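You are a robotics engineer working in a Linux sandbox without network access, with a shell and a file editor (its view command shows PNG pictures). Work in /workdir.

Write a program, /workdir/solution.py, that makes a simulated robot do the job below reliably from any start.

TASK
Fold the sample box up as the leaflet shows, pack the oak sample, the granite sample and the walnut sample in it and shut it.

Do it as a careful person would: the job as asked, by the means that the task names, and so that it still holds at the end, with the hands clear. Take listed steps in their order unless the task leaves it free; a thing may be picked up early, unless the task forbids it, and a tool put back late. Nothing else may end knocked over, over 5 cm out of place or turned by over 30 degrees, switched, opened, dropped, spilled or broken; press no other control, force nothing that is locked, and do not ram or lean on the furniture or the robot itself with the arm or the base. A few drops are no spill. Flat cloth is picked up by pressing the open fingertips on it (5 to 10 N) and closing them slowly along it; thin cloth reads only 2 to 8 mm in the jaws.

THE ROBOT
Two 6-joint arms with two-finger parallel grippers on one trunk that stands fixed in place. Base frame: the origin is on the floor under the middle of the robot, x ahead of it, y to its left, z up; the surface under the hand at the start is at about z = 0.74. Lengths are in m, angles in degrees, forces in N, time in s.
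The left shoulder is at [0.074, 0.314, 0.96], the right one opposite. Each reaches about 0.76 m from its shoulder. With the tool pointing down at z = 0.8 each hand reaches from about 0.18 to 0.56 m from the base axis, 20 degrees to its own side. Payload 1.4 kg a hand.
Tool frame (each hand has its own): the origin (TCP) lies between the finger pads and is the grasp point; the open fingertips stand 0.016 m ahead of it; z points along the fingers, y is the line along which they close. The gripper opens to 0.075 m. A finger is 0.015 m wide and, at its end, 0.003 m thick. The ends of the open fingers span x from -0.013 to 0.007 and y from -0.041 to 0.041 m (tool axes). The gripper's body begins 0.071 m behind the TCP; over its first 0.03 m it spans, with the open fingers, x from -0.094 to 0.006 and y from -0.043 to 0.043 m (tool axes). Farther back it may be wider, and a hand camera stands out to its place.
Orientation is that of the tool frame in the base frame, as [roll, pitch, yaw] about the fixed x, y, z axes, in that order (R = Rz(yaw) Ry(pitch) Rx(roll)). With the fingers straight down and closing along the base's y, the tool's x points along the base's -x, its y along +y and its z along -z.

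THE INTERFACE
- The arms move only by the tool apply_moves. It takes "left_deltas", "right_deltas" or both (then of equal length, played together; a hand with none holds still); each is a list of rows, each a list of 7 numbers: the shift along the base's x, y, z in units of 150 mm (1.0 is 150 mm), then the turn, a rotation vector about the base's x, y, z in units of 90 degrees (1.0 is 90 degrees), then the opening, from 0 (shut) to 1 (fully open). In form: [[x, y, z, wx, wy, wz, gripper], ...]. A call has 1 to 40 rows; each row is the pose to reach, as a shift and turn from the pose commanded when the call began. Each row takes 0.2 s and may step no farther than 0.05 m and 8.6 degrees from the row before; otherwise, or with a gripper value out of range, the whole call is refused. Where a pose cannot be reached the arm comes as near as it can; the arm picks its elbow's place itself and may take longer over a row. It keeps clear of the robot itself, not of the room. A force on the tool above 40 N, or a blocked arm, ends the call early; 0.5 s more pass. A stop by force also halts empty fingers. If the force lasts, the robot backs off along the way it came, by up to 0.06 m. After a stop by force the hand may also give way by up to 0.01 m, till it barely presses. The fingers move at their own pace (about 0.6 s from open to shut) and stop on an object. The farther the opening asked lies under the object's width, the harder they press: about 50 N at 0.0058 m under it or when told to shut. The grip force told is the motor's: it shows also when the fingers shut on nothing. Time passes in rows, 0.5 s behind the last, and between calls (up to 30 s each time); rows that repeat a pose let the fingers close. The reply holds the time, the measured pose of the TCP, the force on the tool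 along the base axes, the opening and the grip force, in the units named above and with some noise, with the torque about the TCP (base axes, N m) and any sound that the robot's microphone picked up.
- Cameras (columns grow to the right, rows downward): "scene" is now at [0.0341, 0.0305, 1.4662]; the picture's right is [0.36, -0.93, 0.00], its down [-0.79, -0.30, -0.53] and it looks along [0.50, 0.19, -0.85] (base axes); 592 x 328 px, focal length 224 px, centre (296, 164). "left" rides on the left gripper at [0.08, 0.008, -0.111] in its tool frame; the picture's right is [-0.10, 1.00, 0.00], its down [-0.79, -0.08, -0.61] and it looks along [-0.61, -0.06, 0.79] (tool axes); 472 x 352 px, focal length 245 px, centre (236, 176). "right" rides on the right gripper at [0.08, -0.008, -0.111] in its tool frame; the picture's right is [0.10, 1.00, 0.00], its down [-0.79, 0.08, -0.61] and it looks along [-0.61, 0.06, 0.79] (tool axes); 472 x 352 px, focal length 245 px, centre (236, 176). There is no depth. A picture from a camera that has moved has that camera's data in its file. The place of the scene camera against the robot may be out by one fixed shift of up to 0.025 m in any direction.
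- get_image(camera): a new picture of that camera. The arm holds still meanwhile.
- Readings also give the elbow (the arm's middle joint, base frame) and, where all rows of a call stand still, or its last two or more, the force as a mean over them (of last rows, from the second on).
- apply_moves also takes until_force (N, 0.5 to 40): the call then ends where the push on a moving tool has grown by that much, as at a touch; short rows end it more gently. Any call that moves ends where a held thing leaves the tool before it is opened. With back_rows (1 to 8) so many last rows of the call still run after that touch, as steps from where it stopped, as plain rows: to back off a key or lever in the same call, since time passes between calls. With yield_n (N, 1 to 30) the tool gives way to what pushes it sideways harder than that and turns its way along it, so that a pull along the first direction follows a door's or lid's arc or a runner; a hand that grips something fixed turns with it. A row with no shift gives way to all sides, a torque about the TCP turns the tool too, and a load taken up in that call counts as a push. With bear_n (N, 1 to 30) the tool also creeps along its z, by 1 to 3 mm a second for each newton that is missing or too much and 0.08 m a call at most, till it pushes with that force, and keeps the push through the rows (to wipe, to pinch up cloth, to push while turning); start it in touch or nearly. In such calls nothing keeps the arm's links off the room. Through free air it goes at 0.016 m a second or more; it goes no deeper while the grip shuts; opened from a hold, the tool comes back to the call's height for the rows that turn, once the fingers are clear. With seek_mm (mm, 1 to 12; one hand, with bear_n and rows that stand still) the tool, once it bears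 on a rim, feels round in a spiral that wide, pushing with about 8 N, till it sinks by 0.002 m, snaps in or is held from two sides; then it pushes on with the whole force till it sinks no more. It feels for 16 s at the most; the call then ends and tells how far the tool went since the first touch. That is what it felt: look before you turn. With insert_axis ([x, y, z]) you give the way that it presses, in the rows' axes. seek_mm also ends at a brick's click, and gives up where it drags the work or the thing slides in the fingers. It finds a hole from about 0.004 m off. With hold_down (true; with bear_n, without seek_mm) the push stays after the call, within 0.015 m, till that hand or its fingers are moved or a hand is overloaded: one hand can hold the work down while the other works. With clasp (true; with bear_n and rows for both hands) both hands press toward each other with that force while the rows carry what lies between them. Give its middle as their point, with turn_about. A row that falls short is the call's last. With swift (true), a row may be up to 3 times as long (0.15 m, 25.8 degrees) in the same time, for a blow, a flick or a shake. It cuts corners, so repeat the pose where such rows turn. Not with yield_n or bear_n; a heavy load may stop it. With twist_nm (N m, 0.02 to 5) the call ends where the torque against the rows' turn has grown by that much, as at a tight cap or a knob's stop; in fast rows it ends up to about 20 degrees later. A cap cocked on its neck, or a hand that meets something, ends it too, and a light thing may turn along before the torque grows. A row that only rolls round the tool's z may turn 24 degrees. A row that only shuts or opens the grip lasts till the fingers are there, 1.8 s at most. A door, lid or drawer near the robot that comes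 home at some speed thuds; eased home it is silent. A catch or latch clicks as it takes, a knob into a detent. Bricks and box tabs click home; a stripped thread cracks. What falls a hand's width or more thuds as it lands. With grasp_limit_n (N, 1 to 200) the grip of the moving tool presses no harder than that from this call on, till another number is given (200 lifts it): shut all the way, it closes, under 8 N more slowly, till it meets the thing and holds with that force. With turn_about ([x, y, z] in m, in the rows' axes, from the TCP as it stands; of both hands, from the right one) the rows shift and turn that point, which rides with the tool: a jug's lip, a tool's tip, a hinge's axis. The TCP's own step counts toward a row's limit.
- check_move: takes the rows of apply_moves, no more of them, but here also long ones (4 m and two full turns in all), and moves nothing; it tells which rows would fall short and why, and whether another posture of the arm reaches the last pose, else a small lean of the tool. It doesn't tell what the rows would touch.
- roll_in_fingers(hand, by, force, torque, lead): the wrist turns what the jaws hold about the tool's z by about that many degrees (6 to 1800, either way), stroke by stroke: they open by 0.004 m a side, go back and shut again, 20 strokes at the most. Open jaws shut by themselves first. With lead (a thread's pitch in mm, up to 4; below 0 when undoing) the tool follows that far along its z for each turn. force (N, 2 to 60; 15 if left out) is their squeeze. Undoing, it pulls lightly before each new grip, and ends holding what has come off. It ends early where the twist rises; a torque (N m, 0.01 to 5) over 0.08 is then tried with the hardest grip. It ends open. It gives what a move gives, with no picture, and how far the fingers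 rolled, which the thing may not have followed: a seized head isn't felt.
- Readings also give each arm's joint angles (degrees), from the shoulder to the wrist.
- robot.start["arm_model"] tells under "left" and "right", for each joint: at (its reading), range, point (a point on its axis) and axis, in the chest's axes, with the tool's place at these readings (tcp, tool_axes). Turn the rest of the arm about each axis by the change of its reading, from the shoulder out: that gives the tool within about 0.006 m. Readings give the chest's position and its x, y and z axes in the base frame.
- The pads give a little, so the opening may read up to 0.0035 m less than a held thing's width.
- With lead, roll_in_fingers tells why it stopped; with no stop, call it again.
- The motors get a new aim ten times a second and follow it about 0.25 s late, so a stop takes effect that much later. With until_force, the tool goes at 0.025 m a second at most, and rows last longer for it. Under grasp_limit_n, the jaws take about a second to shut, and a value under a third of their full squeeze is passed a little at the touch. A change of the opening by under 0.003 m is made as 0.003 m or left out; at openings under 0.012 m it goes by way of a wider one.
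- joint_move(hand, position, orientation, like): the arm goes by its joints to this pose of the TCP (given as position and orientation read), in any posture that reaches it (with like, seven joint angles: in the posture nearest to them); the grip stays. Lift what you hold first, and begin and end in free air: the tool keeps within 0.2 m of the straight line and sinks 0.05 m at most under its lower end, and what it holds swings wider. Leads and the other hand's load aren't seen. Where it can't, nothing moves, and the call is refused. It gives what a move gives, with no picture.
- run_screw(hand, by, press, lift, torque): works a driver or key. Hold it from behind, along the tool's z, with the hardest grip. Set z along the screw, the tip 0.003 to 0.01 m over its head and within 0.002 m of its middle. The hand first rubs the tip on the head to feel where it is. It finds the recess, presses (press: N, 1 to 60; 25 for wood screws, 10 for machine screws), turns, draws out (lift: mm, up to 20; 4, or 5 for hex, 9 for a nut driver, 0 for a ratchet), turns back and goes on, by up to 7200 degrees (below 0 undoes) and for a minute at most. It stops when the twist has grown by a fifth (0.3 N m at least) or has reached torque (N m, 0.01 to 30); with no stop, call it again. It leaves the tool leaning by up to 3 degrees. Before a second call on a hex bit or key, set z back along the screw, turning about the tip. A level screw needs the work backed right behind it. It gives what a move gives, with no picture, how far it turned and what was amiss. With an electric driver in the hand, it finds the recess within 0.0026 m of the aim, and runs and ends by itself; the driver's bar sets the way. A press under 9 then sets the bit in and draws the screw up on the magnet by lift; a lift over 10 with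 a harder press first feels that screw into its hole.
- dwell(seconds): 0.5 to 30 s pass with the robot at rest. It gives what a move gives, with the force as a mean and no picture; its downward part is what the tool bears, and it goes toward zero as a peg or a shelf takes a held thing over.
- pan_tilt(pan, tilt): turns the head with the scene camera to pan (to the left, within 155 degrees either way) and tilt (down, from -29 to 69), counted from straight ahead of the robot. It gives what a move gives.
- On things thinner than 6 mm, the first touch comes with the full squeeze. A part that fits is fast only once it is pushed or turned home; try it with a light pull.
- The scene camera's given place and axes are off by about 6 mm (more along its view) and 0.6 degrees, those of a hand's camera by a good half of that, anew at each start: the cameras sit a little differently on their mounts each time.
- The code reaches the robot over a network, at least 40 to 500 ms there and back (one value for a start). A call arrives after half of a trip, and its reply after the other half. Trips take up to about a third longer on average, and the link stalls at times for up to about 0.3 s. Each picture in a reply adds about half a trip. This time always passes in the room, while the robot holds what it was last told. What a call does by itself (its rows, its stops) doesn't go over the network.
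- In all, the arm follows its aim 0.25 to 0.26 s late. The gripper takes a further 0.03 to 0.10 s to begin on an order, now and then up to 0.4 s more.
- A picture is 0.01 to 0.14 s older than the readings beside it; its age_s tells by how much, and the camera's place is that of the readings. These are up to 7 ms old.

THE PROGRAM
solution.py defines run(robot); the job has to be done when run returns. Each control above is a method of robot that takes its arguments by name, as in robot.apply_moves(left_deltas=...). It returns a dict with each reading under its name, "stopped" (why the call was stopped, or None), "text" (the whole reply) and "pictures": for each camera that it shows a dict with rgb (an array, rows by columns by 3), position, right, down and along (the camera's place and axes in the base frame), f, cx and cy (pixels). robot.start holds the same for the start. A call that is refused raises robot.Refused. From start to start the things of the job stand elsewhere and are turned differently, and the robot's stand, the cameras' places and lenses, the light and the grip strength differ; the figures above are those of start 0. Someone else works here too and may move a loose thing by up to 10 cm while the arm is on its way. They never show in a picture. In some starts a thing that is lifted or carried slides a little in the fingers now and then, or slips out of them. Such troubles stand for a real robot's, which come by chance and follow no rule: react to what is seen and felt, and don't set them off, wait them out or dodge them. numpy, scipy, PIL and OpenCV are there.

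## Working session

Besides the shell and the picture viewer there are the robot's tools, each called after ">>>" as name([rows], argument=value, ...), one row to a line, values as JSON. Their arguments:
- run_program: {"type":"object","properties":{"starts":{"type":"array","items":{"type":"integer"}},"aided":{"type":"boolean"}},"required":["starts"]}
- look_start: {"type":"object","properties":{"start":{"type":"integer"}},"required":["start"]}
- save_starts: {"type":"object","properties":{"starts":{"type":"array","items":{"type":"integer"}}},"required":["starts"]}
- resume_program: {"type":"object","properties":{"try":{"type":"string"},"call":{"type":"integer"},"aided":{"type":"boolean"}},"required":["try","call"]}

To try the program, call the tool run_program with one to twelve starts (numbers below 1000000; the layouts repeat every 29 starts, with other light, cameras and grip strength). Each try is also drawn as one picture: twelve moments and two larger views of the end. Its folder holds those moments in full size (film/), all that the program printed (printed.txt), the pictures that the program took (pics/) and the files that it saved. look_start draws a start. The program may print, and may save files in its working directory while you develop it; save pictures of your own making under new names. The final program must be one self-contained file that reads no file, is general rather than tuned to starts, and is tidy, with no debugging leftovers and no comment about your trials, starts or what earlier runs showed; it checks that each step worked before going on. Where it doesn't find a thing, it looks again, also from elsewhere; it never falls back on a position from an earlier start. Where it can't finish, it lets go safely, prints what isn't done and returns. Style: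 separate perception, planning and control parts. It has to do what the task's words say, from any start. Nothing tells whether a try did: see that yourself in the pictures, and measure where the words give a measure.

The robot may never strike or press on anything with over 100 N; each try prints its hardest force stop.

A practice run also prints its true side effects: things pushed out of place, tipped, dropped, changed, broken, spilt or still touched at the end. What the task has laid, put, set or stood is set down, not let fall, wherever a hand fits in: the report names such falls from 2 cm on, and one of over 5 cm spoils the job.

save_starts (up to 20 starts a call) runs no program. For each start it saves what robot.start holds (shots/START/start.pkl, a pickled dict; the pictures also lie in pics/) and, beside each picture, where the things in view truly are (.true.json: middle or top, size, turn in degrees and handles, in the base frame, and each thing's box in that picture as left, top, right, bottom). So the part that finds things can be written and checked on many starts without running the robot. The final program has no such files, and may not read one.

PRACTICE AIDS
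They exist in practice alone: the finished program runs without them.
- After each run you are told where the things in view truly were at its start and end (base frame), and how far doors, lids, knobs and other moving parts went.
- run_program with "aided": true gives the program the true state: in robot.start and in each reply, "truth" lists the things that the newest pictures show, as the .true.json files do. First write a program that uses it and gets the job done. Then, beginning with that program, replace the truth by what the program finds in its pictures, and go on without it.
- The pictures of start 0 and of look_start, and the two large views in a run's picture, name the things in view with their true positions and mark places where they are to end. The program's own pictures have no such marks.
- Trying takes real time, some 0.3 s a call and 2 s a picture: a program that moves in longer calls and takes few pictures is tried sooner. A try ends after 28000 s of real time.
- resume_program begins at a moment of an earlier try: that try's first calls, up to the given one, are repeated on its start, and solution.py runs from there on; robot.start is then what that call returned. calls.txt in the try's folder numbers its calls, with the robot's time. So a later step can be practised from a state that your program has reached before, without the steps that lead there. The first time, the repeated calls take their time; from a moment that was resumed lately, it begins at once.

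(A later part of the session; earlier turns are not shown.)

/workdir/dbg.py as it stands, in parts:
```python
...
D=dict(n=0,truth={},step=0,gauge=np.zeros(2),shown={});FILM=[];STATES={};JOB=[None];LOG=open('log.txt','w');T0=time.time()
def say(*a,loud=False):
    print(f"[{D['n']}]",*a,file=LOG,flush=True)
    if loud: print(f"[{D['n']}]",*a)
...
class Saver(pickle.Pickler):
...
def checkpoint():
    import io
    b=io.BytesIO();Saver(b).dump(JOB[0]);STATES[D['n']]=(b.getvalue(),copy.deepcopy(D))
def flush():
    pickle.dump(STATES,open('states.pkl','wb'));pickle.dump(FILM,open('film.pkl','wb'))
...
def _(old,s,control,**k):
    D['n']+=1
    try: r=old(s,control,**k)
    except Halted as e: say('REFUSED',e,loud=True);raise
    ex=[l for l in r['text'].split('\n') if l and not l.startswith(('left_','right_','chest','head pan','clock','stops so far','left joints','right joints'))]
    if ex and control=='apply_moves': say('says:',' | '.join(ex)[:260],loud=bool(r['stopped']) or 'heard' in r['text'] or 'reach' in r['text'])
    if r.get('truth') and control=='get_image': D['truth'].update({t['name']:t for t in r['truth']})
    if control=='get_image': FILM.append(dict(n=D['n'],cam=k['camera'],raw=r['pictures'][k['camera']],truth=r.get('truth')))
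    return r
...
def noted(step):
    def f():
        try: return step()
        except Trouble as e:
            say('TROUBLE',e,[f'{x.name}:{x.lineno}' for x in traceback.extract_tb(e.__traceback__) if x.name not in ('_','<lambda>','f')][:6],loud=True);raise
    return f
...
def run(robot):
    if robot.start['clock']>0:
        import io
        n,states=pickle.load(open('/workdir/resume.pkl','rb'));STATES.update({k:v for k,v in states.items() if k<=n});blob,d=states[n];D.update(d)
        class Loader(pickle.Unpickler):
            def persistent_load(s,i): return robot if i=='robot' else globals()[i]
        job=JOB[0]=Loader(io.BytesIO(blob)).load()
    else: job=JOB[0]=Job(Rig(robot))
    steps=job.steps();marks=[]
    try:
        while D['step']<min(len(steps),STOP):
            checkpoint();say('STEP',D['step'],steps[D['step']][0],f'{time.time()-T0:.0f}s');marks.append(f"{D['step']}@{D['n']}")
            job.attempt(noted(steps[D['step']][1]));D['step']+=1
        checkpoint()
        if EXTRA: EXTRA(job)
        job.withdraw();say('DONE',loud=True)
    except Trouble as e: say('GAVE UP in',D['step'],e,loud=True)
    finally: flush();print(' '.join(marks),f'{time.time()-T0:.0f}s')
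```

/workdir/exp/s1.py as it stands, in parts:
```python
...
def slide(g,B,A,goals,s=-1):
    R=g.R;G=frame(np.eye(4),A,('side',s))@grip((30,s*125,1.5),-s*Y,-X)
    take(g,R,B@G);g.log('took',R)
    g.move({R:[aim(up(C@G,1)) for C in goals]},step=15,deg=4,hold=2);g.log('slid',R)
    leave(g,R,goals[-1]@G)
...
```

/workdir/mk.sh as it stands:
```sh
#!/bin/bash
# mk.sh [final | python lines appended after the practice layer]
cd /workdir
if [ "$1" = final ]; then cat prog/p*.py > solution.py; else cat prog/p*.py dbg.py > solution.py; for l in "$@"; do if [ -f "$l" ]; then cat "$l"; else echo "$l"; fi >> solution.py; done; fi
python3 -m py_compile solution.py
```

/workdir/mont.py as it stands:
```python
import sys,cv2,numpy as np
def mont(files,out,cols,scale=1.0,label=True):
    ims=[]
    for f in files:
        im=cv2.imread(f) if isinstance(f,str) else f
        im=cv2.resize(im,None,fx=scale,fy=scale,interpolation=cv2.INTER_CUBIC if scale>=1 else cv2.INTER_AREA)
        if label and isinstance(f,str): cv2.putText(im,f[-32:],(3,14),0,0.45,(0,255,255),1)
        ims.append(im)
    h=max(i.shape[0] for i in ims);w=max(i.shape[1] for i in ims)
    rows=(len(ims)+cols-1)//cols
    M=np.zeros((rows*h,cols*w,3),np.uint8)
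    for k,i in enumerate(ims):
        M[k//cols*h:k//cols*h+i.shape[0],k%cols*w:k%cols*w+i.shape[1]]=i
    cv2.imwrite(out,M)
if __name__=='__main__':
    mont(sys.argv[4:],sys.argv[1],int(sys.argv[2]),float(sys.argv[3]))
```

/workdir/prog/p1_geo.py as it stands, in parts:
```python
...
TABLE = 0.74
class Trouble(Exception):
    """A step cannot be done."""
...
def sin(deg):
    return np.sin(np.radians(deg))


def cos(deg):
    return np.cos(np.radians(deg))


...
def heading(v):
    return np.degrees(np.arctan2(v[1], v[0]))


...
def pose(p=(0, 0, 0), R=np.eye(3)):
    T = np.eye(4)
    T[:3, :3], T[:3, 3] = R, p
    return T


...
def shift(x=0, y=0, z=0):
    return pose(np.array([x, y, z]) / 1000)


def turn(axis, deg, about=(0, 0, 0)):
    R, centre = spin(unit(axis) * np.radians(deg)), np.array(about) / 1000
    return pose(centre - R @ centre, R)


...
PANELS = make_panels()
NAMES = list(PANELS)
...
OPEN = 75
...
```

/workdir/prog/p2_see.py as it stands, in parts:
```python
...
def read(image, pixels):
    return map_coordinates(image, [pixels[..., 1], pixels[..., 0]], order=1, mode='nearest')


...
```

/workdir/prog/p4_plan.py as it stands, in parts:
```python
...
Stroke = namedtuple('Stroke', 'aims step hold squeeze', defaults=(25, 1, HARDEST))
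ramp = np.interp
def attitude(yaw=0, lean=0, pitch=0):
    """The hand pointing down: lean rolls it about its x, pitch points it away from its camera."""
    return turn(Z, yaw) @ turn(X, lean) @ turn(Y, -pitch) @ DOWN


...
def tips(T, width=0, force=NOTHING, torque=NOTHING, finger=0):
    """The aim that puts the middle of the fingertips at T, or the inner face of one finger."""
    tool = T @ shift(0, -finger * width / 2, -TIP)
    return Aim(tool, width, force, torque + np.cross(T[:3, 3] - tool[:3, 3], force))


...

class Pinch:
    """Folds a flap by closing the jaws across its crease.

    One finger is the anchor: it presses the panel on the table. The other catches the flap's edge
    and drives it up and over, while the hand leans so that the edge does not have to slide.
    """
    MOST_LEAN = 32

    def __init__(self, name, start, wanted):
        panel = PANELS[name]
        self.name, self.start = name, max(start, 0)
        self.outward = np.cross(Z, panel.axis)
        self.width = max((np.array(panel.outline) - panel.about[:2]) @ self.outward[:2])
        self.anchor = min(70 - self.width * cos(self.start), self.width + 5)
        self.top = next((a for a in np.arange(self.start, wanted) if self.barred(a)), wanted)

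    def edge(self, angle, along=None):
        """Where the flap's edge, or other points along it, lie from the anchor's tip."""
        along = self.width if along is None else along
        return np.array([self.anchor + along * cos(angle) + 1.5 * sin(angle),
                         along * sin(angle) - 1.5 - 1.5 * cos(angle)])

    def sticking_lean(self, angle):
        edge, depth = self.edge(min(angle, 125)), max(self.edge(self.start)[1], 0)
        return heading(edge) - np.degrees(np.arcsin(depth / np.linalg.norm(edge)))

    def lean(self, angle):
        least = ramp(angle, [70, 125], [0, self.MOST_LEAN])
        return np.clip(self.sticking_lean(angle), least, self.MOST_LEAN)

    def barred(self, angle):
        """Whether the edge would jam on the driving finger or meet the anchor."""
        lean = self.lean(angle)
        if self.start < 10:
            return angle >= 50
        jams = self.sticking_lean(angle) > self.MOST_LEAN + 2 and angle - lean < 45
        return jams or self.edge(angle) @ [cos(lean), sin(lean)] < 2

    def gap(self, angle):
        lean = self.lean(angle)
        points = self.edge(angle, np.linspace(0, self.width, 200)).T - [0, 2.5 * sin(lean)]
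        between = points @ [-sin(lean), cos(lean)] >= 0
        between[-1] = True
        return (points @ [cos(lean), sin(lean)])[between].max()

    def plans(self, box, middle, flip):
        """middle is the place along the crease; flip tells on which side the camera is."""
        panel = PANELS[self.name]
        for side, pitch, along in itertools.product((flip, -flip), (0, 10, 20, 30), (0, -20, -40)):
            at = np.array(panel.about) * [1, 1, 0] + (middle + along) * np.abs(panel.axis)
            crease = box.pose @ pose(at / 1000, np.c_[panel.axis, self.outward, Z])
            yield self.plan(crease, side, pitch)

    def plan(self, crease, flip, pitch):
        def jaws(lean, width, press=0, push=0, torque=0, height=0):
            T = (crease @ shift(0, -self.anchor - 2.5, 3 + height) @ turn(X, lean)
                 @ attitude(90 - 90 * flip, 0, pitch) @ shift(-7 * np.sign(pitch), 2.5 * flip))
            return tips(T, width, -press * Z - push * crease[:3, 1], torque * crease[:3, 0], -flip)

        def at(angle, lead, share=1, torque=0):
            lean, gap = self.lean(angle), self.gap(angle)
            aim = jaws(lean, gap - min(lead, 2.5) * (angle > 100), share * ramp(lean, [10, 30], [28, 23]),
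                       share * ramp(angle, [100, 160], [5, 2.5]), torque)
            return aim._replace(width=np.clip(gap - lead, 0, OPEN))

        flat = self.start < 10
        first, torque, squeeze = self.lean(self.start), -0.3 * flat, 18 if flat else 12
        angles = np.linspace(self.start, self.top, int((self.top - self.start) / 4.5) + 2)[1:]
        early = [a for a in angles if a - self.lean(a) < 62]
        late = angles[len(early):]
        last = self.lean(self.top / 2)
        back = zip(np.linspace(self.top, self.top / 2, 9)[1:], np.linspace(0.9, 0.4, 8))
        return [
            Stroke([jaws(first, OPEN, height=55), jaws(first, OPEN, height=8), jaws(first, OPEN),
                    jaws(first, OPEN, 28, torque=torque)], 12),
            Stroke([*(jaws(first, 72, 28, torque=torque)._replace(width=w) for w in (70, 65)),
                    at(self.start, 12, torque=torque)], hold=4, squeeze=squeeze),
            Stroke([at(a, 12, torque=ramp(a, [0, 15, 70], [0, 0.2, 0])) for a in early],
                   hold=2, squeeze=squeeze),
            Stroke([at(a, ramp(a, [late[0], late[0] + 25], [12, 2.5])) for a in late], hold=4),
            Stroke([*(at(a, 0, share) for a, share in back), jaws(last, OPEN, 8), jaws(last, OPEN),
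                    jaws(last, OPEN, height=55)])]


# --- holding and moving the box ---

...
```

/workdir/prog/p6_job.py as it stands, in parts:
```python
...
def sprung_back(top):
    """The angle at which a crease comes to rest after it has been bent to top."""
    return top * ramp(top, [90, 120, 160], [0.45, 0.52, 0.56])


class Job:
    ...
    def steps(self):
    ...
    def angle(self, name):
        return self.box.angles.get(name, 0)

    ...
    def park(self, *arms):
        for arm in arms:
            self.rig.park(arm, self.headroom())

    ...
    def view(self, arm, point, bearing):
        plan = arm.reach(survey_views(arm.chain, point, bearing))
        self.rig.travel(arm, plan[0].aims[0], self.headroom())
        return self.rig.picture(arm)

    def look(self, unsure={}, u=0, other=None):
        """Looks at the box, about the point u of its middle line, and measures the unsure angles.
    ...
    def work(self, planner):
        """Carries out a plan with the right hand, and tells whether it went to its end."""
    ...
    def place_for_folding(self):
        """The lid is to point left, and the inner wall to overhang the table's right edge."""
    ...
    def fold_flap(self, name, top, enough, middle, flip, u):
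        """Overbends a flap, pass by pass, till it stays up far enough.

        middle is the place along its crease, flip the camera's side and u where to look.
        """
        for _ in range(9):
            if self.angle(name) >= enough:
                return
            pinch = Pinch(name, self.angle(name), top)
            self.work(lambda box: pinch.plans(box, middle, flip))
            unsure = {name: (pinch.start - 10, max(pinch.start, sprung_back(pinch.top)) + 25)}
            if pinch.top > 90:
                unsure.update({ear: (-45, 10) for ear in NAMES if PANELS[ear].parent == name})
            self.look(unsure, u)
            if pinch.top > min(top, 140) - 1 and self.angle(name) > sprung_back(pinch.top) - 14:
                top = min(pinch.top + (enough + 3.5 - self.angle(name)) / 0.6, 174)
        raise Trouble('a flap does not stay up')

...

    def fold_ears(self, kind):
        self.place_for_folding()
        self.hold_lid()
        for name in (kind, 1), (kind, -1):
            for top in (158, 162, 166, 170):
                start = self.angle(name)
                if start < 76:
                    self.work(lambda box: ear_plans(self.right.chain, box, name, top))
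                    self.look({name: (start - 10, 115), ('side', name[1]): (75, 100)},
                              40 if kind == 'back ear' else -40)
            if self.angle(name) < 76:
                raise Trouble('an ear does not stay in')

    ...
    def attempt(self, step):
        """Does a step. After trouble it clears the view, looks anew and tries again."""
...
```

View /workdir/v/a.png

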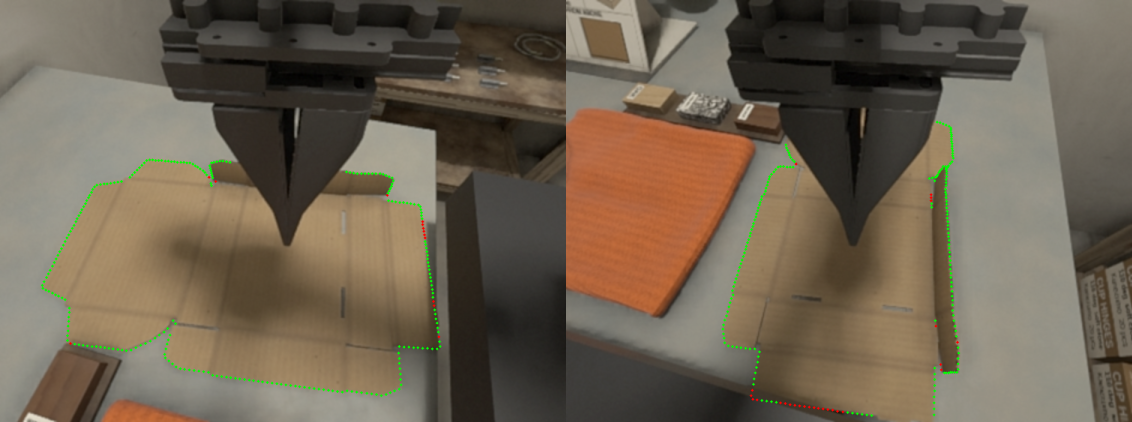

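```bash
cd /workdir; python3 - <<'P'
s=open('prog/p4_plan.py').read()
a=s.index('class Pinch:');b=s.index('# --- holding and moving the box ---')
s=s[:a]+'''class Pinch:
    """Folds a flap by closing the jaws across its crease.

    One finger is the anchor: it presses the panel on the table. The other catches the flap's edge
    and drives it up and over, while the hand leans so that the edge does not have to slide. At
    last the driving fingertip bears on the flap's face, as far from the crease as it can.
    """
    MOST_LEAN = 32

    def __init__(self, name, start, wanted, dip=0):
        panel = PANELS[name]
        self.name, self.dip, self.flat = name, dip, start < 9
        self.start = 0 if self.flat else start
        self.outward = np.cross(Z, panel.axis)
        self.width = max((np.array(panel.outline) - panel.about[:2]) @ self.outward[:2])
        self.anchor = min(70 - 3 * self.flat - self.width * cos(self.start), 67)
        self.top = next((a for a in np.arange(self.start, wanted) if self.barred(a)), wanted)

    def edge(self, angle, inset=0):
        """Where the flap's edge, or a point inside it, lies from the anchor's tip."""
        along = self.width - inset
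        return np.array([self.anchor + along * cos(angle) + 1.5 * sin(angle),
                         along * sin(angle) - 1.5 - 1.5 * cos(angle)])

    def sticking_lean(self, angle):
        edge, depth = self.edge(min(angle, 125)), max(self.edge(self.start)[1], 0)
        return heading(edge) - np.degrees(np.arcsin(depth / np.linalg.norm(edge))) - self.dip

    def lean(self, angle):
        bearing = min(heading(self.edge(max(angle, 120), 8)), self.MOST_LEAN)
        least = ramp(angle, [0, 30, max(70, self.start), 120], [-10, 0, 0, bearing])
        return np.clip(self.sticking_lean(angle), least, bearing)

    def barred(self, angle):
        """Whether the edge would jam on the driving finger, or the flap would lift the anchor."""
        lean = self.lean(angle)
        jams = self.sticking_lean(angle) > self.MOST_LEAN + 2 and angle - lean < 45
        return jams or self.flat and angle >= 50 or angle > 132 and self.anchor < 0.8 * self.width

    def gap(self, angle):
        lean = self.lean(angle)
        points = self.edge(angle, np.linspace(0, self.width, 200)).T - [0, 2.5 * sin(lean)]
        between = points @ [-sin(lean), cos(lean)] >= 0
        between[0] = True
        return (points @ [cos(lean), sin(lean)])[between].max()

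    def plans(self, box, middle, flip):
        """middle is the place along the crease; flip tells on which side the camera is."""
        panel = PANELS[self.name]
        for side, pitch, along in itertools.product((flip, -flip), (0, 10, 20, 30), (0, -20, -40)):
            at = np.array(panel.about) * [1, 1, 0] + (middle + along) * np.abs(panel.axis)
            crease = box.pose @ pose(at / 1000, np.c_[panel.axis, self.outward, Z])
            yield self.plan(crease, side, pitch)

    def plan(self, crease, flip, pitch):
        def jaws(lean, width, press=0, push=0, torque=0, height=0):
            T = (crease @ shift(0, -self.anchor - 2.5, 3 + height) @ turn(X, lean)
                 @ attitude(90 - 90 * flip, 0, pitch) @ shift(-7 * np.sign(pitch), 2.5 * flip))
            return tips(T, width, -press * Z - push * crease[:3, 1], torque * crease[:3, 0], -flip)

        def at(angle, lead, share=1, torque=0):
            lean, gap = self.lean(angle), self.gap(angle)
            press, push = ramp(lean, [20, 32], [26, 23]), ramp(angle, [145, 165], [5, 3])
            aim = jaws(lean, gap - min(lead, 2.5) * (angle > 100), share * press, share * push, torque)
            return aim._replace(width=np.clip(gap - lead, 0, OPEN))

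        first, last = self.lean(self.start), self.lean(self.top / 2)
        torque, squeeze = (-0.3, 18) if self.flat else (0, 12)
        angles = np.linspace(self.start, self.top, int((self.top - self.start) / 4.5) + 2)[1:]
        early = [a for a in angles if a - self.lean(a) < 62]
        late = angles[len(early):]
        back = zip(np.linspace(self.top, self.top / 2, 9)[1:], np.linspace(0.9, 0.4, 8))
        pressing = jaws(first, OPEN, 26, torque=torque)
        return [
            Stroke([jaws(first, OPEN, height=55), jaws(first, OPEN, height=8),
                    *(jaws(first, OPEN, press) for press in (0, 2, 4, 5, 6, 9, 14, 20)), pressing], 12),
            Stroke([pressing._replace(width=70), pressing._replace(width=65),
                    at(self.start, 12, torque=torque)], hold=4, squeeze=squeeze),
            Stroke([at(a, 12, torque=ramp(a, [0, 15, 70], [0, 0.2, 0])) for a in early],
                   hold=2, squeeze=squeeze),
            Stroke([at(a, ramp(a, [late[0], late[0] + 25], [12, 2.5]),
                       torque=-0.3 * max(sin(a - 90 - self.lean(a)), 0)) for a in late], hold=4),
            Stroke([*(at(a, 0, share) for a, share in back), jaws(last, OPEN, 8), jaws(last, OPEN),
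                    jaws(last, OPEN, height=55)])]


'''+s[b:]
open('prog/p4_plan.py','w').write(s)
s=open('prog/p6_job.py').read()
a=s.index("        for _ in range(9):\n            if self.angle(name) >= enough");b=s.index("    def fold_ears")
s=s[:a]+'''        for count in range(9):
            start = self.angle(name)
            if start >= enough:
                return
            pinch = Pinch(name, start, top, count % 3 if start < 9 else 0)
            self.work(lambda box: pinch.plans(box, middle, flip))
            unsure = {name: (pinch.start - 6, max(start, sprung_back(pinch.top)) + 25)}
            if pinch.top > 90:
                unsure.update({ear: (-45, 10) for ear in NAMES if PANELS[ear].parent == name})
            self.look(unsure, u)
            if start > enough - 12:
                top += 2
        if self.angle(name) < enough - 4:
            raise Trouble('a flap does not stay up')

    def fold_far_side(self):
        self.fold_flap(('side', -1), 157, 84, 0, -1, 0)

    def fold_near_side(self):
        self.place_for_folding()
        self.fold_flap(('side', 1), 157, 84, 0, 1, 0)

'''+s[b:]
open('prog/p6_job.py','w').write(s)
s=open('dbg.py').read()
s=s.replace("    D['n']+=1\n","    D['n']+=1\n    if time.time()-T0>LIMIT[0] or time.time()-D.get('t',time.time())>LIMIT[1]: raise Late()\n")
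s=s.replace("def say(","class Late(Exception): pass\nLIMIT=[3000,700];RETRY=False\ndef say(",1)
s=s.replace("checkpoint();say('STEP'","D['t']=time.time();checkpoint();say('STEP'")
s=s.replace("D.update(d)\n","D.update(d);D['t']=time.time()\n")
s=s.replace("job.attempt(noted(steps[D['step']][1]));D['step']+=1","f=noted(steps[D['step']][1]);job.attempt(f) if RETRY else f();D['step']+=1")
s=s.replace("    finally: flush()","    except Late: say('LATE in',D['step'],loud=True)\n    finally: flush()")
s=s.replace("        if EXTRA: EXTRA(job)","        D['t']=time.time()\n        if EXTRA: EXTRA(job)")
open('dbg.py','w').write(s)
P
python3 - <<'P'
exec(open('/workdir/v/off.py').read())
for name,w in ((('side',1),157),(('wing',1),166)):
    for a in (0,12,18,25,30,40,60,70,82):
        p=Pinch(name,a,w);print(name,a,round(p.anchor),p.top,[round(p.lean(x)) for x in np.linspace(a,p.top,8)],[round(p.gap(x)) for x in np.linspace(a,p.top,8)])
P
cat > exp/x1.py <<'E'
def EXTRA(job):
    for arm,y in ((job.left,.3),(job.left,.1),(job.right,-.05)): job.view(arm,np.array([.6,y,TABLE]),0);job.park(arm)
E
./mk.sh "PEEK=[4,5,7]" exp/x1.py
```

```text
('side', 1) 0 18 50 [-3, 3, 8, 13, 18, 24, 29, 32] [67, 67, 66, 66, 65, 64, 62, 61]
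('side', 1) 12 22 61 [0, 5, 10, 14, 19, 24, 29, 32] [70, 70, 69, 68, 66, 65, 63, 61]
('side', 1) 18 23 69 [0, 5, 10, 15, 19, 24, 29, 32] [70, 70, 68, 67, 65, 63, 61, 58]
('side', 1) 25 26 133 [0, 10, 20, 29, 32, 32, 32, 32] [71, 68, 64, 58, 50, 38, 25, 19]
('side', 1) 30 28 133 [0, 9, 18, 26, 32, 32, 32, 32] [71, 68, 63, 58, 50, 39, 27, 20]
('side', 1) 40 32 133 [0, 7, 14, 20, 26, 31, 32, 32] [71, 67, 62, 56, 49, 40, 29, 24]
('side', 1) 60 45 157 [0, 5, 11, 20, 29, 32, 32, 32] [71, 64, 57, 51, 43, 35, 28, 20]
('side', 1) 70 53 157 [0, 8, 16, 24, 32, 32, 32, 32] [71, 67, 61, 55, 47, 40, 32, 24]
('side', 1) 82 63 157 [0, 9, 18, 27, 32, 32, 32, 31] [71, 69, 65, 59, 52, 45, 37, 29]
('wing', 1) 0 27 50 [-3, 2, 6, 10, 15, 19, 23, 28] [67, 67, 66, 66, 65, 64, 62, 60]
('wing', 1) 12 31 73 [0, 5, 10, 15, 20, 25, 29, 32] [70, 70, 68, 67, 65, 62, 59, 56]
('wing', 1) 18 32 133 [0, 9, 18, 27, 32, 32, 32, 32] [70, 68, 64, 59, 52, 42, 31, 23]
('wing', 1) 25 33 166 [0, 10, 21, 30, 32, 32, 32, 32] [71, 67, 60, 52, 40, 27, 20, 9]
('wing', 1) 30 35 166 [0, 10, 19, 27, 32, 32, 32, 32] [71, 66, 59, 51, 40, 28, 20, 10]
('wing', 1) 40 39 166 [0, 8, 15, 20, 27, 32, 32, 32] [71, 65, 58, 49, 39, 30, 22, 11]
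('wing', 1) 60 50 166 [0, 4, 13, 23, 32, 32, 32, 22] [71, 64, 58, 52, 43, 35, 27, 19]
('wing', 1) 70 56 166 [0, 9, 18, 26, 32, 32, 28, 17] [71, 67, 61, 54, 46, 38, 31, 25]
('wing', 1) 82 64 166 [0, 9, 18, 27, 28, 26, 21, 13] [71, 68, 63, 57, 50, 43, 37, 33]
```

```bash
cd /workdir; ls; wc -l prog/*.py dbg.py solution.py; cat mk.sh; cat rs.sh; cat exp/x1.py
```

```text
__pycache__
dbg.py
exp
last.sh
mk.sh
mont.py
pics
prog
resume.pkl
rs.sh
runs
shots
solution.py
src
start0
tab.py
v
   289 prog/p1_geo.py
   383 prog/p2_see.py
   330 prog/p4_plan.py
   199 prog/p5_ctl.py
   301 prog/p6_job.py
   126 dbg.py
  1631 solution.py
  3259 total
#!/bin/bash
# mk.sh [final | python lines appended after the practice layer]
cd /workdir
if [ "$1" = final ]; then cat prog/p*.py > solution.py; else cat prog/p*.py dbg.py > solution.py; for l in "$@"; do if [ -f "$l" ]; then cat "$l"; else echo "$l"; fi >> solution.py; done; fi
python3 -m py_compile solution.py
#!/bin/bash
cd /workdir; python3 - <<P
import pickle,glob
m=pickle.load(open(glob.glob('runs/$1*/states.pkl')[0],'rb'));assert $2 in m,sorted(m);pickle.dump(($2,m),open('resume.pkl','wb'))
P
def EXTRA(job):
    for arm,y in ((job.left,.3),(job.left,.1),(job.right,-.05)): job.view(arm,np.array([.6,y,TABLE]),0);job.park(arm)
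```

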